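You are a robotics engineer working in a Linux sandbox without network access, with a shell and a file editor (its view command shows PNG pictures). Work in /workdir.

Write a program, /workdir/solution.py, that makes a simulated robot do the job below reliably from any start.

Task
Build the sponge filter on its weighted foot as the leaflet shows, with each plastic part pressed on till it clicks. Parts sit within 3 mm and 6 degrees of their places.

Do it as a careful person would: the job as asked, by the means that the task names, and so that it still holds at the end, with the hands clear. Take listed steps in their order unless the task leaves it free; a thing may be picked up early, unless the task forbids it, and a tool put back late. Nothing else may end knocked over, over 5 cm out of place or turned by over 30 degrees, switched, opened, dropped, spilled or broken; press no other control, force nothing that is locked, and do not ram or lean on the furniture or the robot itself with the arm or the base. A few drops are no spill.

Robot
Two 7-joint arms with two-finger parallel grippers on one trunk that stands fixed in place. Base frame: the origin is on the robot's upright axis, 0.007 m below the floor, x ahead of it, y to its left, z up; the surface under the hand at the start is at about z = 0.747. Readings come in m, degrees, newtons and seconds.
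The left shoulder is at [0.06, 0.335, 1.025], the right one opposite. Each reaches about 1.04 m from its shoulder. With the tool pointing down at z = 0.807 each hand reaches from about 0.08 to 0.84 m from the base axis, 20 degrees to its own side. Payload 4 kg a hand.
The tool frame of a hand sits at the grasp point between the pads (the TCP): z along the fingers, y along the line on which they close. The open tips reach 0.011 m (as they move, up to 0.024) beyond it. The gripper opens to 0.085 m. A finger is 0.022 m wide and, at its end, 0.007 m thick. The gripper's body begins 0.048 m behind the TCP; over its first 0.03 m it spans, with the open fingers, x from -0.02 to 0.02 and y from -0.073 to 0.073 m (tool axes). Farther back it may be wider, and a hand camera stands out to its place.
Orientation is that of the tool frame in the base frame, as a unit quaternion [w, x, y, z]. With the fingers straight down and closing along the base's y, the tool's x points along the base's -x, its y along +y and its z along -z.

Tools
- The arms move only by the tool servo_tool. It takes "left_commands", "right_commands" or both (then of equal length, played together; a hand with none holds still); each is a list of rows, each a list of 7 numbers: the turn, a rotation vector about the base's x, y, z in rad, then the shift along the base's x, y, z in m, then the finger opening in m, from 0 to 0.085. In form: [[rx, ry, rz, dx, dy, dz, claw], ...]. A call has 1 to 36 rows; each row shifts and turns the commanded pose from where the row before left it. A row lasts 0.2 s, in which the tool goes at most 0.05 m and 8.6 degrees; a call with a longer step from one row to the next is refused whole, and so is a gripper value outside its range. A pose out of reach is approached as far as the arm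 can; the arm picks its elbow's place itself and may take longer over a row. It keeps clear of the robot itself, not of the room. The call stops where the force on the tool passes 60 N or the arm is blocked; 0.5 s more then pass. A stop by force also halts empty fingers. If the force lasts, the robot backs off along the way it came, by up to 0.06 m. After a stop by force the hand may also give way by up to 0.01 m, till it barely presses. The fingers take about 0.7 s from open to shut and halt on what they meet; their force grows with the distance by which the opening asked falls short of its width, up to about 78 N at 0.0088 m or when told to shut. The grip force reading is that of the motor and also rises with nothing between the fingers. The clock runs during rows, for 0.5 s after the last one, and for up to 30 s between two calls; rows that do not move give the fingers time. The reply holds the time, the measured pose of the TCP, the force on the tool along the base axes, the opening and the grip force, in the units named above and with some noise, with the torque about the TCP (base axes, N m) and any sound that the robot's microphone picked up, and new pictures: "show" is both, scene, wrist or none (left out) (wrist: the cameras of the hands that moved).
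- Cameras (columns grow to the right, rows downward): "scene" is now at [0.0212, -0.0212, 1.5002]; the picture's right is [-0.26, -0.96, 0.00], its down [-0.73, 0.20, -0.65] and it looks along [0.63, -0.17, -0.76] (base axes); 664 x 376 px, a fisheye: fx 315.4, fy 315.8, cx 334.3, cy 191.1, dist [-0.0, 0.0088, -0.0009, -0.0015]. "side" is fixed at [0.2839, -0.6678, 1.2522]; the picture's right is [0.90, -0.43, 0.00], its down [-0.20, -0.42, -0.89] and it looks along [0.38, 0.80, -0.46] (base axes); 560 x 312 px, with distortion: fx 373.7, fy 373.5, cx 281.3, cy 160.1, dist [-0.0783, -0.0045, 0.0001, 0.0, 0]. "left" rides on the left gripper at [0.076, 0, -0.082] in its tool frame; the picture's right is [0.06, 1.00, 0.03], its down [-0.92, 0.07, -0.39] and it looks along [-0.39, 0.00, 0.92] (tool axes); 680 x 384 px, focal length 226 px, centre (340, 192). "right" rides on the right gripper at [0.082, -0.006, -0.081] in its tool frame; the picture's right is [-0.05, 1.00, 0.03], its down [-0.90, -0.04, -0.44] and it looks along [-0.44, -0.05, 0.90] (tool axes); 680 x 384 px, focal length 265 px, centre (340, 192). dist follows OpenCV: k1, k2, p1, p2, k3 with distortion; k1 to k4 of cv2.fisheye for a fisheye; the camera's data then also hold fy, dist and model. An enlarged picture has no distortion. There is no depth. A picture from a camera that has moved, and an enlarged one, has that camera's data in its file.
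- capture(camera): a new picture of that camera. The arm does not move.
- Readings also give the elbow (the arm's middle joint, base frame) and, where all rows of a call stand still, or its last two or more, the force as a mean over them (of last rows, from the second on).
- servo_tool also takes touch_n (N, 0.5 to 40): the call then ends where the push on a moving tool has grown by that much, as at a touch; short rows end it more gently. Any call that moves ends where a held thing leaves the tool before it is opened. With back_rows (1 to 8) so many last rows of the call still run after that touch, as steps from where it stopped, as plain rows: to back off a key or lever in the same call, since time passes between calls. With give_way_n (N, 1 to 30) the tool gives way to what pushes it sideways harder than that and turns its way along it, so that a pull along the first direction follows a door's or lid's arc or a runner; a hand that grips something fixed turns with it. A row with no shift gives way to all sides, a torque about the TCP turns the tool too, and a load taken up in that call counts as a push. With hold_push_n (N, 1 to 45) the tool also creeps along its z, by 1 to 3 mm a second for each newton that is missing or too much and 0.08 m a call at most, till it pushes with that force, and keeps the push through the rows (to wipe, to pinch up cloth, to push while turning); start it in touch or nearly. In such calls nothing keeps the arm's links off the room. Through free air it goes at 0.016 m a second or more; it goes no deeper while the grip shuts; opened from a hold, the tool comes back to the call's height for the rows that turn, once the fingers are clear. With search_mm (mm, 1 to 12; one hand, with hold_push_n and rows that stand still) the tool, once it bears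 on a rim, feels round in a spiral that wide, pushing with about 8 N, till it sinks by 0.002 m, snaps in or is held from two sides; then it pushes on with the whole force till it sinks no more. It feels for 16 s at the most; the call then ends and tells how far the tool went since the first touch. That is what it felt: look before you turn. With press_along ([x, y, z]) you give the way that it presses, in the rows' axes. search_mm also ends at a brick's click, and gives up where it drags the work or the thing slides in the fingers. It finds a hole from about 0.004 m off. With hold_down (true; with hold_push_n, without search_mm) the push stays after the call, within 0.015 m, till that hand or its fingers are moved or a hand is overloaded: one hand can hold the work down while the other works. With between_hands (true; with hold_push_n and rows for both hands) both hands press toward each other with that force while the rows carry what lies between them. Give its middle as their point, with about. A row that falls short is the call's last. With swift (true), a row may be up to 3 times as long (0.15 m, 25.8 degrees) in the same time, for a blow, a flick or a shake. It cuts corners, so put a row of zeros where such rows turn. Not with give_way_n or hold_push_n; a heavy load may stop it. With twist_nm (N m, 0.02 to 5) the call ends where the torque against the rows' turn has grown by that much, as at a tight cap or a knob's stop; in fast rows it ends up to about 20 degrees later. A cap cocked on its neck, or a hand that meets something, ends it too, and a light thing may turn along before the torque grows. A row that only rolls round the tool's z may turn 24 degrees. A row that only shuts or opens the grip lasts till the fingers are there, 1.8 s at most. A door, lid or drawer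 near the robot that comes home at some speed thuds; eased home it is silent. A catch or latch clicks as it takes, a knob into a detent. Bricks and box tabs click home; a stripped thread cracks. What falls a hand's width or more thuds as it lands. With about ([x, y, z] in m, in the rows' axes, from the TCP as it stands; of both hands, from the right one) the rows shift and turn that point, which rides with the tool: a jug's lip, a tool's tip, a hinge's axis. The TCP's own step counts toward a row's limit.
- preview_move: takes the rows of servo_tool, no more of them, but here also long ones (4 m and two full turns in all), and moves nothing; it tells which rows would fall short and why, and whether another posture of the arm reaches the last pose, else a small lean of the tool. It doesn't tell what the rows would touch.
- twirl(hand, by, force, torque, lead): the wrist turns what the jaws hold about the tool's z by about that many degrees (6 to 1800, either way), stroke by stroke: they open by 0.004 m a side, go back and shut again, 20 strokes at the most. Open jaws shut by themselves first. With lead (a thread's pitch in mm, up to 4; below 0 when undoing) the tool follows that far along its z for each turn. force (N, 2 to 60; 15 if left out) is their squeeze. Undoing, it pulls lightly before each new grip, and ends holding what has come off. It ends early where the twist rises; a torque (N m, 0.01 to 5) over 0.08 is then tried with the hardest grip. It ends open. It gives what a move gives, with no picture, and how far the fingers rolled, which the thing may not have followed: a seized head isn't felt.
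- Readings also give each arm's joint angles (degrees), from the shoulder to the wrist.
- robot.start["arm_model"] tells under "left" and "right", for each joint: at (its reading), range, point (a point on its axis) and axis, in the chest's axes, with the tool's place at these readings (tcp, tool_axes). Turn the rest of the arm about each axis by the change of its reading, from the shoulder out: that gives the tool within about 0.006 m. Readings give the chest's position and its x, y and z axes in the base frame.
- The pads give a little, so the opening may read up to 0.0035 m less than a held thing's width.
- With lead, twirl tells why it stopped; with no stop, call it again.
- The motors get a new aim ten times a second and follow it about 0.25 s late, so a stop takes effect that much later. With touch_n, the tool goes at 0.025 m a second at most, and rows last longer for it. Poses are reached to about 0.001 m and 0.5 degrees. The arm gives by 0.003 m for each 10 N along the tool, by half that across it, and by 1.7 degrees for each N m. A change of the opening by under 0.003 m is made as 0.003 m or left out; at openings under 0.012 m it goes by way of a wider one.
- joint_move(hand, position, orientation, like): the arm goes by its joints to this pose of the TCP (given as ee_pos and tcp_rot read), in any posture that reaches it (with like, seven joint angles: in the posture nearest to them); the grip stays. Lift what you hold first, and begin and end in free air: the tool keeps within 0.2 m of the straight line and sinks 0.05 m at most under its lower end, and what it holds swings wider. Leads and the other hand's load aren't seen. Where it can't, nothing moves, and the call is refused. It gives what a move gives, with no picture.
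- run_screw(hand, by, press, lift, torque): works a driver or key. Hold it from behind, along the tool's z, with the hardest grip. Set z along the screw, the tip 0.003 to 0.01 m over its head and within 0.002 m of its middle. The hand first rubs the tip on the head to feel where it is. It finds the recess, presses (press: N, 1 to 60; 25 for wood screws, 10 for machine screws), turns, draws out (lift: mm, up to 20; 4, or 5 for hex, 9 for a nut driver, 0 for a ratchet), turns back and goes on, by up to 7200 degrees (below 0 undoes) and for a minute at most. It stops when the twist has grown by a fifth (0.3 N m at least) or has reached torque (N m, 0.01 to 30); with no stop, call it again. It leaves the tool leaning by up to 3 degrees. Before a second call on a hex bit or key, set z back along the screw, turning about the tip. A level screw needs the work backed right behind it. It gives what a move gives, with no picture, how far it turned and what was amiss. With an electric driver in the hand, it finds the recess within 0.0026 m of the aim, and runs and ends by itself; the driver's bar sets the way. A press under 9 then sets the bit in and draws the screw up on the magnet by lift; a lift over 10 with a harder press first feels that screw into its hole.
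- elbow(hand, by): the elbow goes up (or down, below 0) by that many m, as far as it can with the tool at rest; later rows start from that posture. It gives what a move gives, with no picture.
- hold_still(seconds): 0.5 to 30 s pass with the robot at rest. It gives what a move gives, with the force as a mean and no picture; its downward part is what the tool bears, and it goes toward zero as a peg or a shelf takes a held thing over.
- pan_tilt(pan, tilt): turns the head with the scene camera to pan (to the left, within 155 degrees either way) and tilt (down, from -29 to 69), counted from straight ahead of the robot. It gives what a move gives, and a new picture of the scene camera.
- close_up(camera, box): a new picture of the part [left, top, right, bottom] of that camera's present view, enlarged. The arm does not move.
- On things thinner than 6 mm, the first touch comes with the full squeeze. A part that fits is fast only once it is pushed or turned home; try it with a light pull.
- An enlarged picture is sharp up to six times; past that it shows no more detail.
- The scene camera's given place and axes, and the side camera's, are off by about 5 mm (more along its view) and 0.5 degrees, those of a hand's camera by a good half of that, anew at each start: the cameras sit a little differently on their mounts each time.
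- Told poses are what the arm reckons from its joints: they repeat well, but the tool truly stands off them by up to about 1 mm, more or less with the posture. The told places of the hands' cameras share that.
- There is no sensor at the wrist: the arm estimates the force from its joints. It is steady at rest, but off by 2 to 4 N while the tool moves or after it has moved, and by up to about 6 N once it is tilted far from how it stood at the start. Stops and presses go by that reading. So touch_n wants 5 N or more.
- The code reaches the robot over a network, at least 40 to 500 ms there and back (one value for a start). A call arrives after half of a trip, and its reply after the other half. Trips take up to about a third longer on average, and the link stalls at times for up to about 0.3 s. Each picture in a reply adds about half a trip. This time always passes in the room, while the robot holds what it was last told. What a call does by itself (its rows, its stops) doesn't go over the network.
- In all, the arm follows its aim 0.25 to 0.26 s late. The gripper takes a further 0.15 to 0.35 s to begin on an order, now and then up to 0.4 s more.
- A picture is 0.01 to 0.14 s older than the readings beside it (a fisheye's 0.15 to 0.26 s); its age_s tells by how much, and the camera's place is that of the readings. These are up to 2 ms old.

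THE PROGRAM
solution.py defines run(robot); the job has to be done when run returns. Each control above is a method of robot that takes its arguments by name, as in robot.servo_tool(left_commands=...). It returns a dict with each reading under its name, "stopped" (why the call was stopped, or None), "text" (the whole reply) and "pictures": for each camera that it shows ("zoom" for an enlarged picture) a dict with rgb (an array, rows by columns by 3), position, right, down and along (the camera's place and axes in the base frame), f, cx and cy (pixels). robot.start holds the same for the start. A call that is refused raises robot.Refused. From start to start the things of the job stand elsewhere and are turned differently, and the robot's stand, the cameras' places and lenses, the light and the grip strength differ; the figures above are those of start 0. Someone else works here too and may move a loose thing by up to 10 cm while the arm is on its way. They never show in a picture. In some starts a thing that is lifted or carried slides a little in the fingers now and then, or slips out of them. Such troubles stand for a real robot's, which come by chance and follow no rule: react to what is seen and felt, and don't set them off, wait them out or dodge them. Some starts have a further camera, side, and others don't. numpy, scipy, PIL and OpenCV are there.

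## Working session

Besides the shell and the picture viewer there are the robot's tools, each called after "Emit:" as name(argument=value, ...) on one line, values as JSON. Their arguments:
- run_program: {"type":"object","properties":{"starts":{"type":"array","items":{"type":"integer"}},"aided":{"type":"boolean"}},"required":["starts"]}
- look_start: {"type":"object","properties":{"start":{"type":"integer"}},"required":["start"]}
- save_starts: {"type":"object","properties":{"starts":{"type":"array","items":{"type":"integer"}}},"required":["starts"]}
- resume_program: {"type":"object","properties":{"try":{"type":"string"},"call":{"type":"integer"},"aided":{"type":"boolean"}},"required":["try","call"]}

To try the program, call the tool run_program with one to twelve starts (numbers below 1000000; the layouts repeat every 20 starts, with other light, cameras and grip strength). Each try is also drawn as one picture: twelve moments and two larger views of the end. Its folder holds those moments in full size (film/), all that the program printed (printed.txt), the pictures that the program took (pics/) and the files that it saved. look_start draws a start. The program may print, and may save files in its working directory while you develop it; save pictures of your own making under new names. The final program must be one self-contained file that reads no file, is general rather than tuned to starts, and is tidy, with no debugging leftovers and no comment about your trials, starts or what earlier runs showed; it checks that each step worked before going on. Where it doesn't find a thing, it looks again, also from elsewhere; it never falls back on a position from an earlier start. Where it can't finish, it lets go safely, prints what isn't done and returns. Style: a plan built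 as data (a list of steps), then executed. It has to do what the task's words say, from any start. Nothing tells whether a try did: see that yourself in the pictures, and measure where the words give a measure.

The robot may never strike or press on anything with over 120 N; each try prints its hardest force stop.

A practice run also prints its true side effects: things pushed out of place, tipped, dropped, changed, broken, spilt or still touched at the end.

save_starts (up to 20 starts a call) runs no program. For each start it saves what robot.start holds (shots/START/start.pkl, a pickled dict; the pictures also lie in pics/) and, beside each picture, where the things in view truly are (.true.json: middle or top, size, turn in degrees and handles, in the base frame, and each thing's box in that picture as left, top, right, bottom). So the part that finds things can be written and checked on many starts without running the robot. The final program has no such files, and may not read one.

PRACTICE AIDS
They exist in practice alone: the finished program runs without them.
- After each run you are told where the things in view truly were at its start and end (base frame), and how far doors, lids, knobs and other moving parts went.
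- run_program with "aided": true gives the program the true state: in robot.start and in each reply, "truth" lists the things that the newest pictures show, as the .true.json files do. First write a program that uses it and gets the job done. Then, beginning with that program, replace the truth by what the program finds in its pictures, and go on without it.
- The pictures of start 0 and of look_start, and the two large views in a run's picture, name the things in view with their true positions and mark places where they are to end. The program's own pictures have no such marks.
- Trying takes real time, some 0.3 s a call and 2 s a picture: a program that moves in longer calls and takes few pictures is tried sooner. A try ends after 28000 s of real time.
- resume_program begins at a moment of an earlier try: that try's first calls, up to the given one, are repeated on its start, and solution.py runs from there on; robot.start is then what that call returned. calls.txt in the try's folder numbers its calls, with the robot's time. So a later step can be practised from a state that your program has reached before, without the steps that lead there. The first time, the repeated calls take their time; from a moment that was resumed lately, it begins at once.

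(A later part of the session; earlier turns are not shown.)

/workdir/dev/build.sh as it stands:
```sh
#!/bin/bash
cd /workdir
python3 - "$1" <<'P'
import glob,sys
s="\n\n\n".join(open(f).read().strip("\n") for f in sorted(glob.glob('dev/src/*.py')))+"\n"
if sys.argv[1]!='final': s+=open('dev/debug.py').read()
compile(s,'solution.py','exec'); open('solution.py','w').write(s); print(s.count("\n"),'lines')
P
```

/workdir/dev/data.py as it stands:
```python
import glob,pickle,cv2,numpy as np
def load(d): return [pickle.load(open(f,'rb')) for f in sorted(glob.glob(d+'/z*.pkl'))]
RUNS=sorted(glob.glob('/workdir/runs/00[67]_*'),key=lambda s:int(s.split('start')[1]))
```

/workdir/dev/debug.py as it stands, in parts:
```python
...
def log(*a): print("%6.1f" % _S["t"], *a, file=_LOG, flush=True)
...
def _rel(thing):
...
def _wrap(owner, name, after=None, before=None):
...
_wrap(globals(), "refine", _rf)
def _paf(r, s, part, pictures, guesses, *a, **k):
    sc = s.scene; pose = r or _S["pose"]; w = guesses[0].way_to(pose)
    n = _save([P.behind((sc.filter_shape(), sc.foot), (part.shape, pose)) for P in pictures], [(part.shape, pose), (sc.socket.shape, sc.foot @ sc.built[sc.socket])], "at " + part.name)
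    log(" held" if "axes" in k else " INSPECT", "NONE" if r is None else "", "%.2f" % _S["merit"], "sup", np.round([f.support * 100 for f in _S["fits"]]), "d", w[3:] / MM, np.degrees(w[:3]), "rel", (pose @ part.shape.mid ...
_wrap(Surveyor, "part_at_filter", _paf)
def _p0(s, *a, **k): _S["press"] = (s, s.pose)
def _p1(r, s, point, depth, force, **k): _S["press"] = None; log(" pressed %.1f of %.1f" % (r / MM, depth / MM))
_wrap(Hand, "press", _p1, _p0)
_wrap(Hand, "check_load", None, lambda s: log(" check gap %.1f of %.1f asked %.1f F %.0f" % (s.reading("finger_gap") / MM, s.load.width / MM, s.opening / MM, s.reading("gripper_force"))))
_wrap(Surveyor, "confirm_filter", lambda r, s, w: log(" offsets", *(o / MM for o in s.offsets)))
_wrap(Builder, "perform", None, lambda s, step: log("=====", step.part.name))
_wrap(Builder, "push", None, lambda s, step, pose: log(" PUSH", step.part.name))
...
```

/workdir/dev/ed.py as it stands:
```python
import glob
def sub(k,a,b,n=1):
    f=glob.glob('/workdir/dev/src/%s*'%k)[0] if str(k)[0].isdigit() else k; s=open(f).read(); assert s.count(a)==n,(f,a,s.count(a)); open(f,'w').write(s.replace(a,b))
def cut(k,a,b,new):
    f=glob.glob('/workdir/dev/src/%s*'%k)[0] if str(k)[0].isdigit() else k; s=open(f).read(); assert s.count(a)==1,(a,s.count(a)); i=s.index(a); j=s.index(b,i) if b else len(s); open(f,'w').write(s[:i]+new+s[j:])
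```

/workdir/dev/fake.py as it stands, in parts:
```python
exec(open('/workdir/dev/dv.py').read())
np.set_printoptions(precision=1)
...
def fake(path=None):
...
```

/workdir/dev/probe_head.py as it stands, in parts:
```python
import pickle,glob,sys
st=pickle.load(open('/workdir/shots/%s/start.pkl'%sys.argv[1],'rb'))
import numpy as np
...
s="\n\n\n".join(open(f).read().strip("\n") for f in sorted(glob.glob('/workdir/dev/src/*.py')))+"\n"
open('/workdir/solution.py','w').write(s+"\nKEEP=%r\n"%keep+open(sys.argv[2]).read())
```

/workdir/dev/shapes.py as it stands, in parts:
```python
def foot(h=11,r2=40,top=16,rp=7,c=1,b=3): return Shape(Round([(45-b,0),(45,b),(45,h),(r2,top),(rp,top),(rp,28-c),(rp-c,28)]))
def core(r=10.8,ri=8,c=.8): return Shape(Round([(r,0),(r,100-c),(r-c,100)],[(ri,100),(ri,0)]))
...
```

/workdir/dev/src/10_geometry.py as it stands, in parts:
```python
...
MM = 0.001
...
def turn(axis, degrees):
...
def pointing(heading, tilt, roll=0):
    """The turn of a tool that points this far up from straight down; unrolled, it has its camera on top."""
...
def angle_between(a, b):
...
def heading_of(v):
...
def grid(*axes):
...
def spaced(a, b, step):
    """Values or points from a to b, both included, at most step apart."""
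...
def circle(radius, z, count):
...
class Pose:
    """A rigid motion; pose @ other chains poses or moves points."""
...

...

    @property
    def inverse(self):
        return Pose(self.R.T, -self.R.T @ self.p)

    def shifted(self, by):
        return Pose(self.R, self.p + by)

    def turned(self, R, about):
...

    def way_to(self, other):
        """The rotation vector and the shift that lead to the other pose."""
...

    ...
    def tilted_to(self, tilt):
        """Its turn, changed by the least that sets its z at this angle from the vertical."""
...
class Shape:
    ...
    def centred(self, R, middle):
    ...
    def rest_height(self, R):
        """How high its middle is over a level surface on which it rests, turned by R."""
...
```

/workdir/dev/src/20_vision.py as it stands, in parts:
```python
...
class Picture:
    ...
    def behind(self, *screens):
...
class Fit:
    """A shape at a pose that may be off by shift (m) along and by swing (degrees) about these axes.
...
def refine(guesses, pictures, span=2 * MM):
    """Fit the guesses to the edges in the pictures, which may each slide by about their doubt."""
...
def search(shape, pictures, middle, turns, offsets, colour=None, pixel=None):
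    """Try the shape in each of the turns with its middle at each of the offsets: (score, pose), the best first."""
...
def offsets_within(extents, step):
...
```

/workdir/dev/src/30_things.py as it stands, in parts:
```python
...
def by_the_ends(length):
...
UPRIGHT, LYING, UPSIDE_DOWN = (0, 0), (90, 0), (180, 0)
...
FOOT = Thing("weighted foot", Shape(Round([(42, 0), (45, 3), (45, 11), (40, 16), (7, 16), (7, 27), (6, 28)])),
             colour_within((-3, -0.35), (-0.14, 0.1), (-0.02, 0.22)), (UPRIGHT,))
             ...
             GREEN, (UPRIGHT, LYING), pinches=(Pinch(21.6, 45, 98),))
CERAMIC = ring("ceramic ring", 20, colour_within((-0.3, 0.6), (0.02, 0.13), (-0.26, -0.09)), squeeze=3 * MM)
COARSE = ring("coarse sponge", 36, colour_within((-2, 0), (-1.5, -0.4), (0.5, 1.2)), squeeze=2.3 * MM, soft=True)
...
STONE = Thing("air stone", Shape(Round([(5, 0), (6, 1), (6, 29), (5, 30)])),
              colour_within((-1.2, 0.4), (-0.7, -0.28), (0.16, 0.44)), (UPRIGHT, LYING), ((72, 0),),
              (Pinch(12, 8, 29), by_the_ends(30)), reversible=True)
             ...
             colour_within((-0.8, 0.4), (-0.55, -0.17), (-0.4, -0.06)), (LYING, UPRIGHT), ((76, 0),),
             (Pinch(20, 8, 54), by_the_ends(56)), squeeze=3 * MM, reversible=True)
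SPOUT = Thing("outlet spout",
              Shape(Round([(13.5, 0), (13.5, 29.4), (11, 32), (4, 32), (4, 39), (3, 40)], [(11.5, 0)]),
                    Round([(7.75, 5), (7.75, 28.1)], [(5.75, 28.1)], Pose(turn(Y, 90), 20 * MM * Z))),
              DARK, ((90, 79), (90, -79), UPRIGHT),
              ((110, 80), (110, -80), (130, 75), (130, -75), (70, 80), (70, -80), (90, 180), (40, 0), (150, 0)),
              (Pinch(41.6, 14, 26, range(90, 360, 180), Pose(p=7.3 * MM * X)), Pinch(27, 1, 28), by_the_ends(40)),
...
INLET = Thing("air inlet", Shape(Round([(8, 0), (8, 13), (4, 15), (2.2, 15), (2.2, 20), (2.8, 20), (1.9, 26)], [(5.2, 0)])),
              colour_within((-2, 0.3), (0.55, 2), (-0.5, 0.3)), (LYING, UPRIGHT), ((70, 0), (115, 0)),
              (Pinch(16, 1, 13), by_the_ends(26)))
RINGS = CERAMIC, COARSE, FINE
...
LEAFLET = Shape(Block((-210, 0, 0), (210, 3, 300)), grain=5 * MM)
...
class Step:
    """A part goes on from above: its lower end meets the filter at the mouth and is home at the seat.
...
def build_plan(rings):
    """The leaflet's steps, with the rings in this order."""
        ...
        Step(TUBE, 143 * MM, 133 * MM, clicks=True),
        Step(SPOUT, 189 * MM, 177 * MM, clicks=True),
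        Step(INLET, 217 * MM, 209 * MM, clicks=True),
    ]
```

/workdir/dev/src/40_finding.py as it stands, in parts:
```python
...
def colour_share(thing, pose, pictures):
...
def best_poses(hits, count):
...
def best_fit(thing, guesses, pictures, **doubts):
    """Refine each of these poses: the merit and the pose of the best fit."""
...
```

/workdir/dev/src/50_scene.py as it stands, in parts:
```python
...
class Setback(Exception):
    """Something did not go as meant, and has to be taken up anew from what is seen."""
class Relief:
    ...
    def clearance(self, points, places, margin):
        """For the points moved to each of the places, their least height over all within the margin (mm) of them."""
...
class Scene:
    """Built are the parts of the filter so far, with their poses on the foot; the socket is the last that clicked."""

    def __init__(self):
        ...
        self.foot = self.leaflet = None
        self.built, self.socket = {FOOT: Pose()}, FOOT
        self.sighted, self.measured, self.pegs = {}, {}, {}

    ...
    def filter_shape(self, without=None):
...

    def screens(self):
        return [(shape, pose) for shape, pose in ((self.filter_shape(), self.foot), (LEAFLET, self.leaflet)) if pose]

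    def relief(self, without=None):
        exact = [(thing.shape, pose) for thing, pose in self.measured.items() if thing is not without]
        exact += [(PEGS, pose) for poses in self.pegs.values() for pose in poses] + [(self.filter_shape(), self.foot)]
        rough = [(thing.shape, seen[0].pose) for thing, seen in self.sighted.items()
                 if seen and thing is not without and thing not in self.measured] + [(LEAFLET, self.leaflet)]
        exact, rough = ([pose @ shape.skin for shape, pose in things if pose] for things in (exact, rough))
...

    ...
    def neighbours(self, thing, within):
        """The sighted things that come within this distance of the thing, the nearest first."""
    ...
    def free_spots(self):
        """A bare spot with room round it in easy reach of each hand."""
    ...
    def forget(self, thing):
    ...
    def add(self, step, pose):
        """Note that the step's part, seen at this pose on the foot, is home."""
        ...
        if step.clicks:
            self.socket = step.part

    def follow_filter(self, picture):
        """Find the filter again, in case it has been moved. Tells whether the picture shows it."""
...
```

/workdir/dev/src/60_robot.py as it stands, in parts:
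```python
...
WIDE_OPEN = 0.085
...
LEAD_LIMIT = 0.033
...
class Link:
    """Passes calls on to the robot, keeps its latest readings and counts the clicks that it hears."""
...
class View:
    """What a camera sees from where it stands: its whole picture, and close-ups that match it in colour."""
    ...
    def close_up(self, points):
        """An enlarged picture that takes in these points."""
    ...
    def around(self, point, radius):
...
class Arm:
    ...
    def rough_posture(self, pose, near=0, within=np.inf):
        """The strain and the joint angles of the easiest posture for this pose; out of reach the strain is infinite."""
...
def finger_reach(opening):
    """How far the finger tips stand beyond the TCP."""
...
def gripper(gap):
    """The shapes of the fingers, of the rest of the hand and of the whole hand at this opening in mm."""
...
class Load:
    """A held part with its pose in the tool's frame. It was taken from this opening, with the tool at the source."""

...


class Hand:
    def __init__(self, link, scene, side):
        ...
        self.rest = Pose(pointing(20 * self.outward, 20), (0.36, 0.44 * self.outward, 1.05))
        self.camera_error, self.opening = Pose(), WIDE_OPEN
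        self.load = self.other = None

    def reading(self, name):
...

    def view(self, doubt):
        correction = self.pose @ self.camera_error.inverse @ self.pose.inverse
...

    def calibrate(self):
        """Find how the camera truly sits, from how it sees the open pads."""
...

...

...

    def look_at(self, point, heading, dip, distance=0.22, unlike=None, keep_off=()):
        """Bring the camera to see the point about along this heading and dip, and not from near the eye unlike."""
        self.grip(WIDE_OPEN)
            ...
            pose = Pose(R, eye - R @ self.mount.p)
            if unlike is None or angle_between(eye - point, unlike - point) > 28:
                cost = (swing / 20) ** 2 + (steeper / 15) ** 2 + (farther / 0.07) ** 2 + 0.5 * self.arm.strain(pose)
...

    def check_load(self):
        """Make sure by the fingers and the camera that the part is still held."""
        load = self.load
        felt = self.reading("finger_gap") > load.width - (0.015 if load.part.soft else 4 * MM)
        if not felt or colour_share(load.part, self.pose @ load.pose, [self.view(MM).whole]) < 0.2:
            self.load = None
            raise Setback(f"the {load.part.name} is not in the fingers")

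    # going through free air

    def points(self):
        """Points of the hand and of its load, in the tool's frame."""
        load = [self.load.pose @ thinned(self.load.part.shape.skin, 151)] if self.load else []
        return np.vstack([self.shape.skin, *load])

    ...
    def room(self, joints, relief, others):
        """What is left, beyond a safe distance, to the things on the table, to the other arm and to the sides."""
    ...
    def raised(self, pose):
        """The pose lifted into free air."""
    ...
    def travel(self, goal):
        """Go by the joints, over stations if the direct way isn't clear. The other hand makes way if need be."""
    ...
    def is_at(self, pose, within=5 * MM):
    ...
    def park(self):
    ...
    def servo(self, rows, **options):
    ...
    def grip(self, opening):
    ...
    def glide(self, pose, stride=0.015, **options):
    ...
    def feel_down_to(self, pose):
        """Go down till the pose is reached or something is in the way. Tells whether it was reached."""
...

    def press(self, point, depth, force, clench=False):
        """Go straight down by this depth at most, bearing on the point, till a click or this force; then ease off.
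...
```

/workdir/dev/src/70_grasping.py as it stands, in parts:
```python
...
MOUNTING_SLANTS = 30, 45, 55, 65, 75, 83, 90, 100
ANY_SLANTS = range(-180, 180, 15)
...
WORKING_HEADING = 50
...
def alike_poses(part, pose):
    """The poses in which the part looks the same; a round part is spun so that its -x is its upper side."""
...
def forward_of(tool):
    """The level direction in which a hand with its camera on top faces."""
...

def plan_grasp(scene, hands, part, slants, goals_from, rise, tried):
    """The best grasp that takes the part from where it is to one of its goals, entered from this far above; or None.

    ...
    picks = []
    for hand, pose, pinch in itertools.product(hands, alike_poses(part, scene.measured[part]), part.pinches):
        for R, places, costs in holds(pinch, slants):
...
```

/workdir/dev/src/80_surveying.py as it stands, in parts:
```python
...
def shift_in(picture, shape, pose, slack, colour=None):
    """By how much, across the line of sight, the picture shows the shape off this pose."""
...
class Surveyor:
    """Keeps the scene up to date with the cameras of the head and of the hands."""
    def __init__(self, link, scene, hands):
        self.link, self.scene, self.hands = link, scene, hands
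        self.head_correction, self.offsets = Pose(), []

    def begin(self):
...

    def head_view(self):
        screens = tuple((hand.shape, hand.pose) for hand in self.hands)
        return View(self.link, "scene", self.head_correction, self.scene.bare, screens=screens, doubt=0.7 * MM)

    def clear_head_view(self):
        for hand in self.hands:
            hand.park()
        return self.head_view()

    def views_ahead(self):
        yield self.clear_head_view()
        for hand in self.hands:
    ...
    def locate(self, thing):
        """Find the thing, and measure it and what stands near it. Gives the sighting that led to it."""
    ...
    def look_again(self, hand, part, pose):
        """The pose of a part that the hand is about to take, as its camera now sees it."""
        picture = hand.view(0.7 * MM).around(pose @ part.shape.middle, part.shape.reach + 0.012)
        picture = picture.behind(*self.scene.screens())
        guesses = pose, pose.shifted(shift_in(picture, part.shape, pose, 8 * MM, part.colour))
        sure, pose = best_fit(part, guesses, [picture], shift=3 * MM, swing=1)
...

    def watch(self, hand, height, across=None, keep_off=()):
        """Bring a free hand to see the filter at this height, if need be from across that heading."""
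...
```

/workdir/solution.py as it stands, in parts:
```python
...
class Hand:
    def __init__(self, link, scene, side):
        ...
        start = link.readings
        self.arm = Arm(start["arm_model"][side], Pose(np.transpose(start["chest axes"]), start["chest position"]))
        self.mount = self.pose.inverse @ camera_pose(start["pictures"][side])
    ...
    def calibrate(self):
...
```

```bash
cd /workdir; rm -rf dev/src_old; cp -r dev/src dev/src_old; cat > /tmp/e1.py <<'E'
import sys; sys.path.insert(0,'/workdir/dev')
from ed import *
# seats, squeezes
sub(30,"Step(SPOUT, 189 * MM, 177 * MM","Step(SPOUT, 189 * MM, 179 * MM")
sub(30,"Step(INLET, 217 * MM, 209 * MM","Step(INLET, 219 * MM, 211 * MM")
sub(30,"(-0.26, -0.09)), squeeze=3 * MM)","(-0.26, -0.09)))")
sub(30,"by_the_ends(56)), squeeze=3 * MM, reversible","by_the_ends(56)), reversible")

# scene
sub(50,'''with their poses on the foot; the socket is the last that clicked."""''','''with their poses on the foot; fast are those that clicked."""''')
sub(50,"self.built, self.socket = {FOOT: Pose()}, FOOT","self.built, self.fast = {FOOT: Pose()}, [FOOT]")
sub(50,'''    @property
    def top(self):''','''    @property
    def socket(self):
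        return self.fast[-1]

    @property
    def top(self):''')
sub(50,"+ [(self.filter_shape(), self.foot)]\n","+ [(self.filter_shape(without), self.foot)]\n")
sub(50,"            self.socket = step.part\n",'''            self.fast.append(step.part)

    def remove_socket(self):
        del self.built[self.fast.pop()]
''')

# robot
sub(60,'''"""A held part with its pose in the tool's frame. It was taken from this opening, with the tool at the source."""''',
       '''"""A held part with its pose in the tool's frame. It was taken from this opening; the source is where it was."""''')
cut(60,"    def check_load(self):","    # going through free air",'''    def check_load(self):
        """Make sure that the part is still held. A soft one is seen rather than felt, unless the fingers shut on it."""
        load, opening = self.load, self.opening
        if not load.part.soft:
            held = self.reading("finger_gap") > (load.width + opening) / 2
        elif not (held := colour_share(load.part, self.pose @ load.pose, [self.view(MM).whole]) > 0.2):
            self.grip(0)
            held = self.reading("finger_gap") > 3 * MM
            self.grip(opening)
        if not held:
            self.load = None
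            raise Setback(f"the {load.part.name} is not in the fingers")

''')
cut(60,"    def press(self, point, depth, force",None,'''    def bear(self, point, depth, force, clench=False, lasting=False):
        """Go straight down by this depth at most (up, if it is below 0), bearing on the point, till a click or this force.

        The arm is springy, so under load its aim is led on in such a way that the tool stays on its line. A lead
        over the limit lasts for one call only, so that call goes all the way. Tells how far the tool went.
        """
        start, clicks, tare = self.pose, self.link.clicks, self.reading("contact_force")[2]
        sense, depth = np.sign(depth), abs(depth)
        give = sense * self.arm.give(self.joints, point - start.p)
        aim, gone, drift = np.zeros((3, 6))
        for _ in range(60):
            sunk, borne = -sense * gone[5], max((aim[5] - gone[5]) / give[5], 0)
            felt = sense * (self.reading("contact_force")[2] - tare)
            if self.link.clicks > clicks or sunk > depth - 0.3 * MM or max(felt, 0.6 * borne) > force:
                break
            if clench and borne > 7:
                self.grip(0)
            if np.linalg.norm((give * (borne + 4) - drift)[3:]) > LEAD_LIMIT:
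                if lasting:
                    break
                wanted = give * force * np.clip(borne / max(felt, 1), 0.75, 1.1) - drift
            elif borne > 3:
                wanted = give * (borne + 4) - drift
            else:
                stride = min(np.clip(min(sunk, depth - sunk) / 3, 2.5 * MM, 0.015), depth - sunk + 0.3 * MM)
                wanted = np.r_[-drift[:5], give[5] * borne - sense * stride]
            wanted[5] += gone[5]
            count = 1 + int(abs(aim[5] - wanted[5]) / (8 * MM))
            stopped = self.servo([(wanted - aim) / count] * count)["stopped"]
            gone = start.way_to(self.pose)
            aim = gone if stopped else wanted
            drift[:5] += 0.4 * gone[:5]
            if stopped and "left the tool" not in stopped:
                break
        self.lead = aim - gone
        return -sense * gone[5]

    def ease_off(self):
        lead, self.lead = self.lead, np.zeros(6)
        self.servo([-lead / 3] * 3)

    def press(self, point, depth, force, clench=False):
        """Bear on the point, then ease off. Tells how far the tool went."""
        sunk = self.bear(point, depth, force, clench)
        self.ease_off()
        return sunk
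''')
sub(60,"self.camera_error, self.opening = Pose(), WIDE_OPEN","self.camera_error, self.opening, self.lead = Pose(), WIDE_OPEN, np.zeros(6)")
sub(60,"def look_at(self, point, heading, dip, distance=0.22, unlike=None, keep_off=()):","def look_at(self, point, heading, dip, distance=0.22, unlike=None, apart=28, keep_off=()):")
sub(60,'''about along this heading and dip, and not from near the eye unlike."""''','''about along this heading and dip, so many degrees apart from the eye unlike."""''')
sub(60,"unlike - point) > 28:","unlike - point) > apart:")

# grasping
sub(70,"def plan_grasp(scene, hands, part, slants, goals_from, rise, tried):","def plan_grasp(scene, hands, part, poses, slants, goals_from, rise, tried):")
sub(70,"takes the part from where it is to one","takes the part from one of these poses to one")
sub(70,"itertools.product(hands, alike_poses(part, scene.measured[part]), part.pinches)","itertools.product(hands, poses, part.pinches)")

# surveying
sub(80,"        self.head_correction, self.offsets = Pose(), []\n","        self.head_correction = Pose()\n")
cut(80,"    def head_view(self):","    def views_ahead",'''    def head_view(self):
        for hand in self.hands:
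            hand.park()
        screens = tuple((hand.shape, hand.pose) for hand in self.hands)
        return View(self.link, "scene", self.head_correction, self.scene.bare, screens=screens, doubt=0.7 * MM)

''')
sub(80,"self.clear_head_view()","self.head_view()",2)
cut(80,"    def watch(self, hand, height",None,'''
class Watcher:
    """A free hand that looks on at a step from across the heading of the working hand, and keeps off that hand's way."""

    def __init__(self, scene, hand, step, across=None, way=()):
        self.scene, self.hand, self.step, self.way = scene, hand, step, way
        self.heading = -hand.outward * WORKING_HEADING if across is None else across - hand.outward * 115
        self.take_place()

    def take_place(self, unlike=None):
        """Go where the filter is in view, see that it stands where it did, and bring the view to agree with its place."""
        scene, shape, before = self.scene, self.scene.filter_shape(), self.scene.foot.p
        self.hand.look_at(before + self.step.mouth * Z, self.heading, 25, 0.24, unlike, 36, self.way)
        self.view = view = self.hand.view(0.7 * MM)
        if not scene.follow_filter(replace(view.whole, doubt=MM)) or np.linalg.norm(scene.foot.p - before) > 0.012:
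            raise Setback("the filter is not where it was")
        picture = replace(view.around(scene.foot @ shape.middle, shape.reach + 0.015), doubt=0.01 * MM)
        rough = scene.foot.shifted(shift_in(picture, shape, scene.foot, 0.01))
        view.correction = view.correction.shifted(scene.foot.p - refine([Fit(shape, rough, MM, 0.01)], [picture])[0].pose.p)

    def pictures(self, points):
        """Close-ups of these points and of the filter's top, from here and from a second place."""
        points = np.vstack([points, self.scene.top + grid((-0.03, 0.03), (-0.03, 0.03), (-0.035, 0))])
        picture = replace(self.view.close_up(points), screens=self.hand.screens())
        self.take_place(unlike=picture.camera.p)
        return [picture, self.view.close_up(points)]

    def part_near(self, guesses, pictures, **doubts):
        """The pose of the part near one of the guesses, fitted together with the filter's top; None if it isn't there."""
        scene, socket, part = self.scene, self.scene.socket, self.step.part
        in_view = [picture.behind(*scene.screens()) for picture in pictures]
        sure, pose = best_fit(part, guesses, in_view, **doubts)
        if sure < (0.3 if colour_share(part, pose, in_view) > 0.25 else 0.48):
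            return None
        rest = [(scene.filter_shape(without=socket), scene.foot)] if socket is not FOOT else []
        top, fit = refine([Fit(socket.shape, scene.foot @ scene.built[socket], 0.1 * MM, np.array([0.3, 0.3, 5])),
                           Fit(part.shape, pose, **doubts)], [picture.behind(*rest) for picture in pictures], 1.2 * MM)
        return fit.pose.shifted(scene.top - top.pose @ (socket.shape.height * Z))

    def measure_load(self):
        """See how the part sits in the working hand, in such a way that its place against the filter comes out true."""
        hand, part = self.hand.other, self.step.part
        shape, tool, held = part.shape, hand.pose, hand.pose @ hand.load.pose
        middle = held @ shape.middle
        points = middle + 1.4 * (held @ shape.corners - middle)
        others, own = self.pictures(points), hand.view(2 * MM).close_up(points)
        in_view = [picture.behind(*self.scene.screens()) for picture in (own, *others)]
        turns = [turn(tool.y, angle) @ held.R for angle in spaced(-30, 30, np.degrees(1.2 * MM / shape.reach))]
        offsets = offsets_within((0.012, 0.004, 0.012), 0.6 * MM) @ tool.R.T
        hits = [hit for drop in (0, 0.018) for hit in search(shape, in_view, middle - drop * Z, turns, offsets, part.colour, 0.6 * MM)]
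        guesses = best_poses(hits, 3)
        own = replace(own.shifted(-shift_in(own, shape, guesses[0], 3 * MM, part.colour)), doubt=MM)
        pose = self.part_near(guesses, [own, *others], shift=5 * MM, swing=np.array([0.5, 10, 0.5]), axes=tool.R)
        if pose is None:
            hand.check_load()
            raise Setback(f"the {part.name} sits badly in the fingers")
        hand.load.pose = tool.inverse @ pose

    def inspect(self):
        """The pose of the part on the foot; None if it isn't on the filter."""
        scene, step, part, shape = self.scene, self.step, self.step.part, self.step.part.shape
        self.take_place()
        span = np.vstack([circle(shape.radius + 0.005, z, 8) for z in (step.seat - 0.01, step.mouth + shape.height)])
        pictures = self.pictures(scene.foot @ span)
        in_view = [picture.behind(*scene.screens()) for picture in pictures]
        offsets = offsets_within((0.003, 0.003, 0.007), 0.5 * MM)
        hits = [search(shape, in_view, scene.foot @ shape.middle + height * Z, part.turns(*UPRIGHT), offsets, part.colour, 0.6 * MM)[0]
                for height in spaced(step.seat, step.mouth, 0.012)]
        pose = self.part_near(best_poses(hits, 3), pictures, swing=10)
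        return pose and scene.foot.inverse @ pose
''')
cut(60,"    def view(self, doubt):","    def calibrate",'''    def screens(self):
        return tuple((hand.shape, hand.pose) for hand in (self, self.other))

    def view(self, doubt):
        correction = self.pose @ self.camera_error.inverse @ self.pose.inverse
        return View(self.link, self.side, correction, self.scene.bare, screens=self.screens(), doubt=doubt)

''')
sub(80,'''        screens = tuple((hand.shape, hand.pose) for hand in self.hands)
        return View(self.link, "scene", self.head_correction, self.scene.bare, screens=screens,''','''        return View(self.link, "scene", self.head_correction, self.scene.bare, screens=self.hands[0].screens(),''')
E
python3 /tmp/e1.py
cat > dev/src/90_building.py <<'E'
# ---------------------------------------------------------------- building

ATTEMPTS = 6
TURN_OVERS = 3
HOVER = 4 * MM
ENTRY = 5 * MM
HOME_WITHIN = 2.5 * MM
GENTLE_FORCE, CLICK_FORCE = 10, 50


class Builder:
    def __init__(self, robot):
        self.link, self.scene = Link(robot), Scene()
        self.hands = left, right = [Hand(self.link, self.scene, side) for side in ("left", "right")]
        left.other, right.other = right, left
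        self.surveyor = Surveyor(self.link, self.scene, self.hands)
        self.tried, self.turn_overs = [], 0

    def persist(self, action):
        """Do the action; after a setback, free the hands and try it anew."""
        for attempts_left in reversed(range(ATTEMPTS)):
            try:
                return action()
            except Setback as setback:
                print(f"Setback: {setback}.")
                self.free_hands()
                if not attempts_left:
                    raise

    def free_hands(self):
        for hand in self.hands:
            with suppress(Setback):
                if hand.load:
                    hand.glide(hand.raised(hand.pose))
                    self.set_down(hand, hand.load.source)
            with suppress(Setback):
                if hand.load:
                    hand.feel_down_to(hand.pose.shifted((self.scene.level - hand.pose.p[2]) * Z))
                    self.let_go(hand)
                hand.glide(hand.raised(hand.pose))

    def withdraw(self):
        for hand in self.hands * 2:
            with suppress(Setback):
                hand.park()

    def perform(self, step):
        """Put the step's part on, and see and hear that it is home. Tells whether it is.

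        If it sits home and yet won't click, and the part under it could be on by its wrong end, it is taken off
        again, so that the step before can be done anew.
        """
        scene, part, clicks, onlooker = self.scene, step.part, None, None

        def attempt():
            nonlocal clicks, onlooker
            pose = onlooker and Watcher(scene, onlooker, step).inspect()
            if pose is None:
                onlooker = None
                grasp = self.turn_over(step) if part is scene.socket else self.fetch(step)
                clicks, onlooker = self.link.clicks, grasp.hand.other
                pose = self.mount(step, grasp)
            for pushes_left in reversed(range(3)):
                if pose is None:
                    raise Setback(f"the {part.name} is not on the filter")
                scene.measured[part], seated = scene.foot @ pose, pose.p[2] < step.seat + HOME_WITHIN
                if seated and (self.link.clicks > clicks or not step.clicks):
                    scene.add(step, pose)
                    return True
                if pushes_left:
                    pose = self.push(step, pose)
            if not (seated and scene.socket.reversible and self.turn_overs < TURN_OVERS):
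                raise Setback(f"the {part.name} does not go home")
            self.move_aside([part])
            self.turn_overs += 1
            return False

        return self.persist(attempt)

    # into the hand

    def mounting_grasp(self, step, poses):
        seats = [self.scene.foot @ Pose(turn(Z, yaw), step.seat * Z) for yaw in range(0, 360, 10)]
        return plan_grasp(self.scene, self.hands, step.part, poses, MOUNTING_SLANTS, lambda pose: seats,
                          step.mouth - step.seat + 0.03, self.tried)

    def fetch(self, step):
        """Take the part in a grasp with which it can be put on. Where there is none, first make room."""
        scene, part = self.scene, step.part
        for _ in range(3):
            self.surveyor.locate(part)
            if grasp := self.mounting_grasp(step, alike_poses(part, scene.measured[part])):
                self.pick(grasp)
                return grasp
            self.move_aside([part, *scene.neighbours(part, 0.06)])
        raise Setback(f"there is no way to take the {part.name}")

    def move_aside(self, parts):
        """Set the first of these parts that can be taken down on a free spot."""
        scene = self.scene
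        spots = scene.free_spots()
        for part in filter(scene.measured.get, parts):
            def goals_from(pose):
                tilt = angle_between(Z, pose.z)
                rests = [rest[0] for rest in part.rests] + [180] * part.reversible
                R = pose.tilted_to(min(rests, key=lambda rest: abs(rest - tilt)))
                return [part.shape.centred(turn(Z, yaw) @ R, spot + (part.shape.rest_height(R) + MM) * Z)
                        for spot in spots for yaw in range(0, 360, 30)]

            poses = alike_poses(part, scene.measured[part])
            if grasp := plan_grasp(scene, self.hands, part, poses, ANY_SLANTS, goals_from, 0.06, self.tried):
                self.pick(grasp)
                grasp.hand.load.source = grasp.goal
                return self.set_down(grasp.hand, grasp.goal)
        raise Setback(f"there is no room to take the {parts[0].name}")

    def take_hold(self, grasp):
        hand, part, tool = grasp.hand, grasp.part, grasp.tool
        self.tried.append(grasp)
        hand.grip(grasp.opening)
        rise = hand.raised(tool).p - tool.p
        hand.travel(tool.shifted(rise))
        pose = self.surveyor.look_again(hand, part, grasp.pose)
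        hand.glide((pose @ grasp.hold).shifted(rise))
        if not hand.feel_down_to(pose @ grasp.hold):
            raise Setback(f"something is in the way to the {part.name}")
        pose = self.surveyor.look_again(hand, part, pose)
        if not hand.is_at(pose @ grasp.hold, 6 * MM):
            raise Setback(f"the {part.name} is not between the fingers")
        hand.glide(Pose(hand.pose.R, pose @ grasp.hold.p))
        hand.grip(grasp.width - part.squeeze)
        hand.load = Load(part, grasp.hold.inverse, grasp.width, grasp.opening, hand.pose @ grasp.hold.inverse)

    def pick(self, grasp):
        hand = grasp.hand
        hand.other.park()
        self.take_hold(grasp)
        self.scene.forget(grasp.part)
        hand.glide(hand.raised(hand.pose))
        hand.check_load()

    def turn_over(self, step):
        """Pull the step's part off the filter, which the other hand holds down, to put it on by its other end."""
        scene, part = self.scene, step.part
        grasp = self.mounting_grasp(step, [scene.foot @ scene.built[part] @ part.end_for_end])
        if grasp is None:
            raise Setback(f"there is no way to turn the {part.name} over")
        hand, holder, base = grasp.hand, grasp.hand.other, scene.fast[-2]
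        pinch, base_pose = base.pinches[0], scene.foot @ scene.built[base]
        point, gap = base_pose @ ((pinch.high - 6) * MM * Z), pinch.width + 16
        turns = [pointing(heading_of(grasp.tool.z) + swing, 70) for swing in range(130, 231, 10)]
        _, tool = self.easiest_stance([holder], turns, gap, point, 0.012 * Z)
        hand.park()
        holder.grip(gap * MM)
        holder.travel(holder.raised(tool))
        if not holder.feel_down_to(tool):
            raise Setback(f"something is in the way to the {base.name}")
        try:
            holder.grip(0)
            holder.load = Load(base, tool.inverse @ base_pose, pinch.width * MM, gap * MM, base_pose)
            self.take_hold(grasp)
            holder.bear(point, 6 * MM, CLICK_FORCE, lasting=True)
            hand.grip(0)
            clicks = self.link.clicks
            if hand.press(point, -0.012, CLICK_FORCE) < 0.011 and self.link.clicks == clicks:
                raise Setback(f"the {part.name} does not come off")
        except Setback:
            if hand.load:
                self.let_go(hand)
            raise
        finally:
            holder.ease_off()
            self.let_go(holder, 0.08)
        scene.remove_socket()
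        hand.glide(hand.raised(hand.pose))
        hand.check_load()
        return grasp

    def set_down(self, hand, pose):
        tool = pose @ hand.load.pose.inverse
        hand.travel(hand.raised(tool))
        hand.feel_down_to(tool)
        self.scene.measured[hand.load.part] = hand.pose @ hand.load.pose
        self.let_go(hand)

    def let_go(self, hand, back=0.045):
        """Open the fingers and draw them back from the part, then up."""
        opening, hand.load = hand.load.opening, None
        hand.grip(opening)
        hand.glide(hand.pose.shifted(0.005 * Z - back * hand.pose.z))
        hand.glide(hand.raised(hand.pose))

    # from the hand onto the filter

    def approach(self, step, hand, tool):
        """Bring the hand into free air over this pose at the filter. Gives the other hand as its watcher."""
        way = [tool.shifted(height * Z) @ hand.points() for height in (step.seat - step.mouth, 0, 0.05)]
        hand.travel(hand.raised(tool))
        return Watcher(self.scene, hand.other, step, heading_of(forward_of(tool)), way)

    def mount(self, step, grasp):
        """Put the held part on and press it home. Gives its pose on the foot as it is then seen."""
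        hand, scene = grasp.hand, self.scene
        for attempts_left in reversed(range(4)):
            try:
                watcher = self.enter(step, hand, grasp.goal.R)
                break
            except Setback:
                if not (hand.load and attempts_left):
                    raise
                hand.glide(hand.raised(hand.pose))
        end = (hand.pose @ hand.load.pose).p
        depth = end[2] - scene.foot.p[2] - step.seat
        if step.clicks:
            hand.press(end, depth + 3 * MM, CLICK_FORCE, clench=True)
        else:
            hand.press(end, depth - 0.5 * MM, GENTLE_FORCE)
        scene.measured[step.part] = hand.pose @ hand.load.pose
        self.let_go(hand)
        return watcher.inspect()

    def enter(self, step, hand, R):
        """Bring the part, turned by R, in line with the filter and start it on. Gives the watcher."""
        scene = self.scene

        def over():
            return Pose(R, scene.foot.p + (step.mouth + HOVER) * Z) @ hand.load.pose.inverse

        watcher = self.approach(step, hand, over())
        watcher.measure_load()
        home = over().shifted((step.seat - step.mouth) * Z)
        if scene.relief().clearance(hand.shape.skin @ home.R.T, home.p, 2)[0] < 0 or hand.arm.strain(home) == np.inf:
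            raise Setback(f"the {step.part.name} has slid too far in the fingers")
        hand.glide(over().shifted(5 * MM * Z))
        for _ in range(4):
            hand.glide(over())
            watcher.measure_load()
            if hand.is_at(over(), 1.5 * MM):
                break
        else:
            raise Setback(f"the {step.part.name} does not come in line with the filter")
        hand.glide(over())
        clicks = self.link.clicks
        sunk = hand.press((hand.pose @ hand.load.pose).p, HOVER + ENTRY, GENTLE_FORCE)
        if sunk < HOVER + ENTRY / 2 and self.link.clicks == clicks:
            raise Setback(f"the {step.part.name} catches on the rim")
        return watcher

    def easiest_stance(self, hands, turns, gap, point, contact):
        """The hand and the tool's pose that bring this contact on the tool to the point with the least strain."""
        relief, body = self.scene.relief(), gripper(gap)[1].skin
        tools = [Pose(R, point - R @ contact) for R in turns]
        stances = [(hand.arm.strain(tool, tool.shifted(0.04 * Z)), hand, tool) for hand in hands for tool in tools
                   if relief.clearance(body @ tool.R.T, tool.p, 8)[0] > 6 * MM]
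        strain, hand, tool = min(stances, key=first, default=(np.inf, None, None))
        if strain == np.inf:
            raise Setback("there is no room for the hand at the filter")
        return hand, tool

    def push(self, step, pose):
        """Push the part down from above, a ring on both sides of the core. Gives its pose as it is then seen."""
        top = self.scene.foot @ pose @ (step.part.shape.height * Z)
        gap, slant, inset = (32, 60, 0) if step.part in RINGS else (0, 90, 0.015)
        contact = np.array([-0.011, 0, finger_reach(gap * MM) - inset])
        turns = [pointing(heading, slant) for heading in range(-90, 91, 10)]
        hand, tool = self.easiest_stance(self.hands, turns, gap, top + HOVER * Z, contact)
        hand.grip(gap * MM)
        watcher = self.approach(step, hand, tool)
        hand.travel(hand.raised(tool))
        hand.feel_down_to(tool)
        hand.press(top, HOVER + pose.p[2] - step.seat + 5 * MM, CLICK_FORCE if step.clicks else GENTLE_FORCE)
        hand.glide(hand.raised(hand.pose))
        return watcher.inspect()


def run(robot):
    builder, plan, done = Builder(robot), build_plan(RINGS), 0
    try:
        plan = build_plan(builder.persist(builder.surveyor.begin))
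        while done < len(plan):
            name = plan[done].part.name
            if builder.perform(plan[done]):
                print(f"The {name} is home.")
                done += 1
            else:
                print(f"The {name} does not click; the part under it is turned over.")
                done -= 1
        print("The sponge filter is built.")
    except Setback as setback:
        print(f"Stopped, as {setback}. Not done: {', '.join(step.part.name for step in plan[done:])}.")
    builder.withdraw()
E
cat > /tmp/e2.py <<'E'
import sys; sys.path.insert(0,'/workdir/dev')
from ed import *
D='/workdir/dev/debug.py'
sub(D,"def _paf(r, s, part, pictures, guesses, *a, **k):\n    sc = s.scene;","def _paf(r, s, guesses, pictures, *a, **k):\n    sc = s.scene; part = s.step.part;")
sub(D,'''_rel(part), n[:4])
_wrap(Surveyor, "part_at_filter", _paf)''','''_rel(part), "views", *("%.0f/%.0f" % (heading_of(sc.top - P.camera.p), 90 - angle_between(P.camera.p - sc.top, Z)) for P in pictures), n[:4])
_wrap(Watcher, "part_near", _paf)''')
sub(D,'''_wrap(Surveyor, "confirm_filter", lambda r, s, w: log(" offsets", *(o / MM for o in s.offsets)))\n''','''_wrap(Builder, "turn_over", None, lambda s, step: log(" TURN OVER"))\n''')
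sub(D,'''def _p1(r, s, point, depth, force, **k)''','''def _p1(r, s, point, depth, force, *a, **k)''')
sub(D,'_wrap(Hand, "press", _p1, _p0)','_wrap(Hand, "bear", _p1, _p0)')
E
python3 /tmp/e2.py; dev/build.sh; grep -n "" runs/020_start9/calls.txt | awk '$2>685 && $2<700'; dev/L 020_start9 | grep -E "calib|follow True" | head -4; ls runs/020_start9/*scene.pkl; cat dev/fake.py; cat dev/L
```

```text
2128 lines
573:573 685.3 s servo_tool
574:574 686.1 s servo_tool
575:575 686.9 s servo_tool
576:576 687.6 s servo_tool
577:577 688.4 s servo_tool
578:578 689.6 s servo_tool
579:579 691.0 s servo_tool
580:580 692.4 s servo_tool
581:581 693.6 s servo_tool
582:582 693.6 s capture
583:583 693.9 s capture
584:584 694.0 s close_up
585:585 694.3 s close_up
586:586 694.5 s capture
587:587 694.7 s capture
588:588 694.8 s close_up
589:589 694.9 s close_up
 7.1 calib left [-3.4 2.8 4.2] [0.1 0. 0.1]
 16.8 calib right [2.8 -2.9 1.] [-0.1 -0.1 -0.2]
runs/020_start9/d006_scene.pkl
runs/020_start9/d015_scene.pkl
runs/020_start9/d025_scene.pkl
runs/020_start9/d034_scene.pkl
runs/020_start9/d044_scene.pkl
runs/020_start9/d060_scene.pkl
runs/020_start9/d069_scene.pkl
runs/020_start9/d078_scene.pkl
runs/020_start9/d091_scene.pkl
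exec(open('/workdir/dev/dv.py').read())
np.set_printoptions(precision=1)
class FakeRobot:
    class Refused(Exception): pass
    def __init__(s): s.start=pickle.load(open('/workdir/shots/0/start.pkl','rb')); s.log=[]
    def put(s,side,joints):
        t=s.arms[side].stance(np.array(joints,float))[2]
        return {'stopped':None,side+'_joint angles':list(joints),side+'_ee_pos':t.p,side+'_tcp_rot':np.roll(Rotation.from_matrix(t.R).as_quat(),1)}
    def joint_move(s,hand,position,orientation,like): s.log.append((hand,np.round(np.array(position)*1000),np.round(like))); return s.put(hand,like)
    def servo_tool(s,**k):
        side=[h for h in('left','right') if h+'_commands' in k][0]; return {'stopped':None,side+'_finger_gap':k[side+'_commands'][-1][6]}
def fake(path=None):
    r=FakeRobot(); b=Builder(r); r.arms={h.side:h.arm for h in b.hands}; part=None
    for h in b.hands: b.link.readings.update(r.put(h.side,h.arm.posture(h.rest,0)))
    if path:
        st,k=pickle.load(open(path,'rb')); sc=b.scene; A=(*PARTS,*BOARDS); P=lambda p:p and Pose(*p); part=PARTS[k]
        sc.level,sc.bare,sc.clutter,sc.foot,sc.leaflet=st['level'],st['bare'],st['clutter'],P(st['foot']),P(st['leaflet'])
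        sc.built={A[k]:P(v) for k,v in st['built'].items()}; sc.measured={A[k]:P(v) for k,v in st['measured'].items()}
        sc.sighted={A[k]:[Sighting(1,P(v),np.array([.02,0,1.5]))] for k,v in st['sighted'].items()}; sc.pegs={0:[P(v) for v in st['pegs']]}
    return r,b,part
#!/bin/bash
# usage: L runnumber [grep -v pattern]
for d in /workdir/runs/$1*; do echo "#### $(basename $d)"; grep -vE "${2:- jm | pr | follow True| map | pegs 2}" $d/log.txt | sed -E 's/ +/ /g; s/\[ /[/g; s/ \]/]/g; s/foot\[.*\] 0//' | cut -c1-190; done
```

```bash
cd /workdir; cat > /tmp/e3.py <<'E'
import sys; sys.path.insert(0,'/workdir/dev')
from ed import *
sub(50,"def screens(self):","def screens(self, without=None):")
sub(50,"((self.filter_shape(), self.foot), (LEAFLET","((self.filter_shape(without), self.foot), (LEAFLET")
sub(80,"picture = picture.behind(*self.scene.screens())\n        guesses","picture = picture.behind(*self.scene.screens(without=part))\n        guesses")
sub('/workdir/dev/fake.py',"    return r,b,part","        sc.fast=[t for t in sc.built if t not in RINGS and t is not STONE]\n    return r,b,part")
E
python3 /tmp/e3.py; cat dev/dv.py; cat > /tmp/a.py <<'E'
exec(open('/workdir/dev/fake.py').read())
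import glob
for s,n in ((2,82),(5,60),(9,69)):
    r,b,part=fake('/workdir/runs/020_start%d/d%03d_scene.pkl'%(s,n)); sc=b.scene
    step=[x for x in build_plan(RINGS) if x.part is part][0]
    g=b.mounting_grasp(step,alike_poses(part,sc.measured[part]))
    print(s,part.name,g.hand.side,g.cost,heading_of(g.pose.z))
    sc.add(step,Pose(p=step.seat*Z+0.0001*X).turned(turn(X,0.1),0*Z))
    g=b.mounting_grasp(step,[sc.foot@sc.built[part]@part.end_for_end])
    if g is None: print('none'); continue
    t,u=g.tool,g.goal@g.hold
    print('  flip',g.hand.side,'cost %.1f'%g.cost,(t.p-sc.foot.p)/MM,'z',heading_of(t.z),angle_between(t.z,-Z),'x',t.x,'goal',heading_of(u.z),angle_between(u.z,-Z), g.hand.arm.rough_posture(t),g.hand.arm.rough_posture(u))
    holder=g.hand.other
    turns = [pointing(heading_of(g.tool.z) + swing, 70) for swing in range(130, 231, 10)]
    _,tool=b.easiest_stance([holder],turns,46,sc.foot.p+0.124*Z,0.012*Z); print('  holder',heading_of(tool.z),holder.arm.rough_posture(tool))
E
OMP_NUM_THREADS=1 python3 /tmp/a.py
```

```text
import sys,glob,pickle,time; sys.path.insert(0,'/workdir/dev')
for f in sorted(glob.glob('/workdir/dev/src/*.py')): exec(compile(open(f).read(),f,'exec'))
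from data import *; from mont import mont
np.set_printoptions(precision=2,suppress=True,linewidth=200)
def pic(p,fix=None,white=None):
    cam=Pose(Rotation.from_matrix(np.c_[p['right'],p['down'],p['along']]).as_matrix(),p['position'])
    if fix is not None:
        T=Pose(p['tcp'][1],p['tcp'][0]); cam=T@fix@T.inverse@cam
    return Picture((p['rgb']/(150. if white is None else white)).astype('f'),cam,p['f'],np.array((p['cx']-.5,p['cy']-.5)),fisheye=p.get('dist') if p.get('model')=='fisheye' else None)
def draw(P,items,k=2,half=None,step=None,gain=150,gam=0.7):
    im=cv2.resize((255*np.clip(P.image*gain/255,0,1)**gam).astype('uint8')[...,::-1],None,fx=k,fy=k,interpolation=cv2.INTER_CUBIC if k>=1 else cv2.INTER_AREA)
    for s,pose in items:
        _,px,_=P.outline(s,pose,step or 5/k/P.scale(pose@s.middle))
        for u in px: cv2.circle(im,tuple(np.round(((u+.5)*k-.5)*16).astype(int)),10,(255,0,255),-1,cv2.LINE_AA,4)
    if half:
        s,pose=items[0]; c=P.project(pose@s.middle)*k
        im=cv2.getRectSubPix(im,(2*half,2*half),tuple(map(float,c)))
    return im
import os
if os.path.exists('/workdir/v/a.png'): os.remove('/workdir/v/a.png')

NAMES={'weighted filter foot':FOOT,**{p.name:p for p in PARTS[1:]}}
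def balanced(F,Ps,level):
    pts=grid(spaced(.4,.8,.02),spaced(-.5,.4,.02),[level]); pts=pts[F.shows(pts)]
    F=replace(F,image=F.image/commonest_colour(F.sample(F.project(pts))))
    for P in Ps:
        uv=grid(np.arange(10,P.size[0]-10,12),np.arange(10,P.size[1]-10,12))
        P.image*=np.median(F.sample(F.project(P.camera.p+P.ray(uv)))/(P.sample(uv)+1e-3),0)
    return Ps
2 lift tube left 4.1602300025505015 -178.82812957454357
  flip right cost 1.8 [ -3.4  -5.9 174.2] z 59.999999999999986 79.99999999999983 x [-0.1 -0.2 -1. ] goal 49.99999999999999 100.0 (np.float64(0.3644326266593496), array([ 31.1,  59.9,  17.3,  95.5,  42. , -69.6, 151.4])) (np.float64(0.08558630426820873), array([ 25.8,  74.7,   0. ,  94. ,  23.8, -89.6,  -4.6]))
  holder -100.00000000000001 (np.float64(0.30931193746662383), array([ -7.5,  75.7,  -5.1,  45.3, -60.4,  90.6, 123.3]))
5 lift tube right 2.5201354808105707 93.44541337748431
  flip left cost 1.8 [ -3.3  12.3 167.2] z -75.0 80.0000000000002 x [-0.   0.2 -1. ] goal -45.00000000000003 100.0 (np.float64(0.3684284364607265), array([ 15.3,  62.8,   5.6,  84.4,  69.4, -70.7, 147. ])) (np.float64(0.08827887824817984), array([ 23.3,  73.4,  -4.8, 100.6,  20.8, -92.7,   2.2]))
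  holder 54.999999999999986 (np.float64(0.2646431944058586), array([  0.3,  55. ,  -0. , 107.1,  61.7, -60.5, -16.7]))
9 lift tube left 6.144877105567161 92.49999386805179
  flip right cost 1.9 [  2.5  -9.4 174.7] z 105.00000000000001 79.9999999999998 x [ 0.  -0.2 -1. ] goal 54.99999999999999 100.0 (np.float64(0.411838195195919), array([  8. ,  70.6,  -5.3,  57.6, -74.9,  84.9, -52.2])) (np.float64(0.22124518904322904), array([ 16.2,  73.2,  -9.5, 106.8,  37. , -94.4,   7.2]))
  holder -55.000000000000014 (np.float64(0.2271376431707461), array([  0.9,  51.6,   0. , 119.4,  57.2, -64.9,  -8.1]))
```

```bash
cd /workdir; cat > dev/probe.py <<'E'
"""usage: probe.py START scene.pkl FIRST_STEP_INDEX [extra.py]  -> solution.py for resume_program"""
import pickle,glob,sys,numpy as np
st=pickle.load(open('/workdir/shots/%s/start.pkl'%sys.argv[1],'rb'))
def plain(o):
    if isinstance(o,dict): return {k:plain(v) for k,v in o.items() if k!='rgb'}
    if isinstance(o,(list,tuple,np.ndarray)): return [plain(v) for v in o]
    return o.item() if hasattr(o,'item') else o
keep=plain({k:st[k] for k in st if k in ('arm_model','chest axes','chest position','pictures') or k.endswith(('ee_pos','tcp_rot'))})
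sc=pickle.load(open(sys.argv[2],'rb'))[0]
s="\n\n\n".join(open(f).read().strip("\n") for f in sorted(glob.glob('/workdir/dev/src/*.py')))+"\n"
s=s.replace("build_plan(RINGS), 0\n","build_plan(RINGS), %s\n"%sys.argv[3])
s+=open('/workdir/dev/debug.py').read()+"\nKEEP=%r\nSC=%r\n"%(keep,plain({k:sc[k] for k in('level','foot','leaflet','built')}))+'''
_bi = Builder.__init__
def _bi2(s, robot):
    now = dict(robot.start); robot.start.update(KEEP); _bi(s, robot); s.link.readings.update(now)
    for h in s.hands: h.opening = round(float(h.reading("finger_gap")), 3)
Builder.__init__ = _bi2
def _begin(s):
    sc = s.scene; sc.level, sc.foot, sc.leaflet = SC["level"], Pose(*SC["foot"]), Pose(*SC["leaflet"])
    sc.built = {PARTS[k]: Pose(*v) for k, v in SC["built"].items()}; sc.fast = [t for t in sc.built if t not in RINGS and t is not STONE]
    for h in s.hands: h.grip(WIDE_OPEN); h.calibrate()
    return RINGS
Surveyor.begin = _begin
'''
if len(sys.argv)>4: s+=open(sys.argv[4]).read()
compile(s,'s','exec'); open('/workdir/solution.py','w').write(s)
E
cat > /tmp/x.py <<'E'
_ap = alike_poses
def alike_poses(part, pose):
    return [p for p in _ap(part, pose) if part is not TUBE or p.z[1] < 0]
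E
python3 dev/probe.py 9 runs/020_start9/d069_scene.pkl 6 /tmp/x.py
```

```text
(no output)
```

Emit:
resume_program(try="020_start9", call=581, aided=true)

```text
start 9: the program ran to its end; ended at 1193 s after 341 calls; force stops 0; side effects: none; picture: runs/023_start9/film.png
truly, at the start (base frame, m): weighted filter foot middle [0.612, 0.08, 0.756], turned 140.0 degrees; ceramic ring middle [0.759, 0.331, 0.761], turned 63.0 degrees; coarse sponge middle [0.724, 0.252, 0.769], turned 119.0 degrees; fine sponge middle [0.64, 0.359, 0.765], turned 30.0 degrees; air stone middle [0.715, -0.14, 0.766], turned 26.0 degrees; slotted core middle [0.684, -0.184, 0.801], turned 162.0 degrees; sponge cap middle [0.677, -0.056, 0.772], turned 115.0 degrees; lift tube middle [0.756, -0.115, 0.752], turned 120.0 degrees; outlet spout middle [0.541, -0.138, 0.763], turned -11.0 degrees; air inlet middle [0.538, -0.23, 0.759], turned -78.0 degrees; tube board middle [0.624, -0.143, 0.75], turned -78.0 degrees; sponge board middle [0.652, 0.305, 0.746], turned -121.0 degrees; teal t-shirt middle [0.725, -0.418, 0.777], its own corners (two of the hem, then the upper outer ends) [[0.751, -0.478, 0.743], [0.703, -0.428, 0.743], [0.735, -0.312, 0.743], [0.764, -0.393, 0.743]], the middle of its top edge [0.747, -0.402, 0.819], 17% lying open
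truly, at the end (base frame, m): weighted filter foot middle [0.627, 0.073, 0.756], turned 140.0 degrees; ceramic ring middle [0.627, 0.073, 0.768], turned 86.0 degrees; coarse sponge middle [0.626, 0.073, 0.796], turned 79.0 degrees; fine sponge middle [0.626, 0.073, 0.828], turned 46.0 degrees; air stone middle [0.625, 0.074, 0.855], turned 36.0 degrees; slotted core middle [0.627, 0.073, 0.808], turned 160.0 degrees; sponge cap middle [0.627, 0.073, 0.864], turned 128.0 degrees; lift tube middle [0.627, 0.073, 0.903], turned -138.0 degrees; outlet spout middle [0.434, -0.095, 0.762], turned 141.0 degrees; air inlet middle [0.539, -0.23, 0.759], turned 5.0 degrees; sponge board middle [0.652, 0.305, 0.746], turned -121.0 degrees
The lift tube is home.
The outlet spout does not click; the part under it is turned over.
Setback: the lift tube does not come off.
Setback: something is in the way to the sponge cap.
Setback: something is in the way to the sponge cap.
Setback: something is in the way to the sponge cap.
Setback: something is in the way to the sponge cap.
Setback: something is in the way to the sponge cap.
Stopped, as something is in the way to the sponge cap. Not done: lift tube, outlet spout, air inlet.
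```

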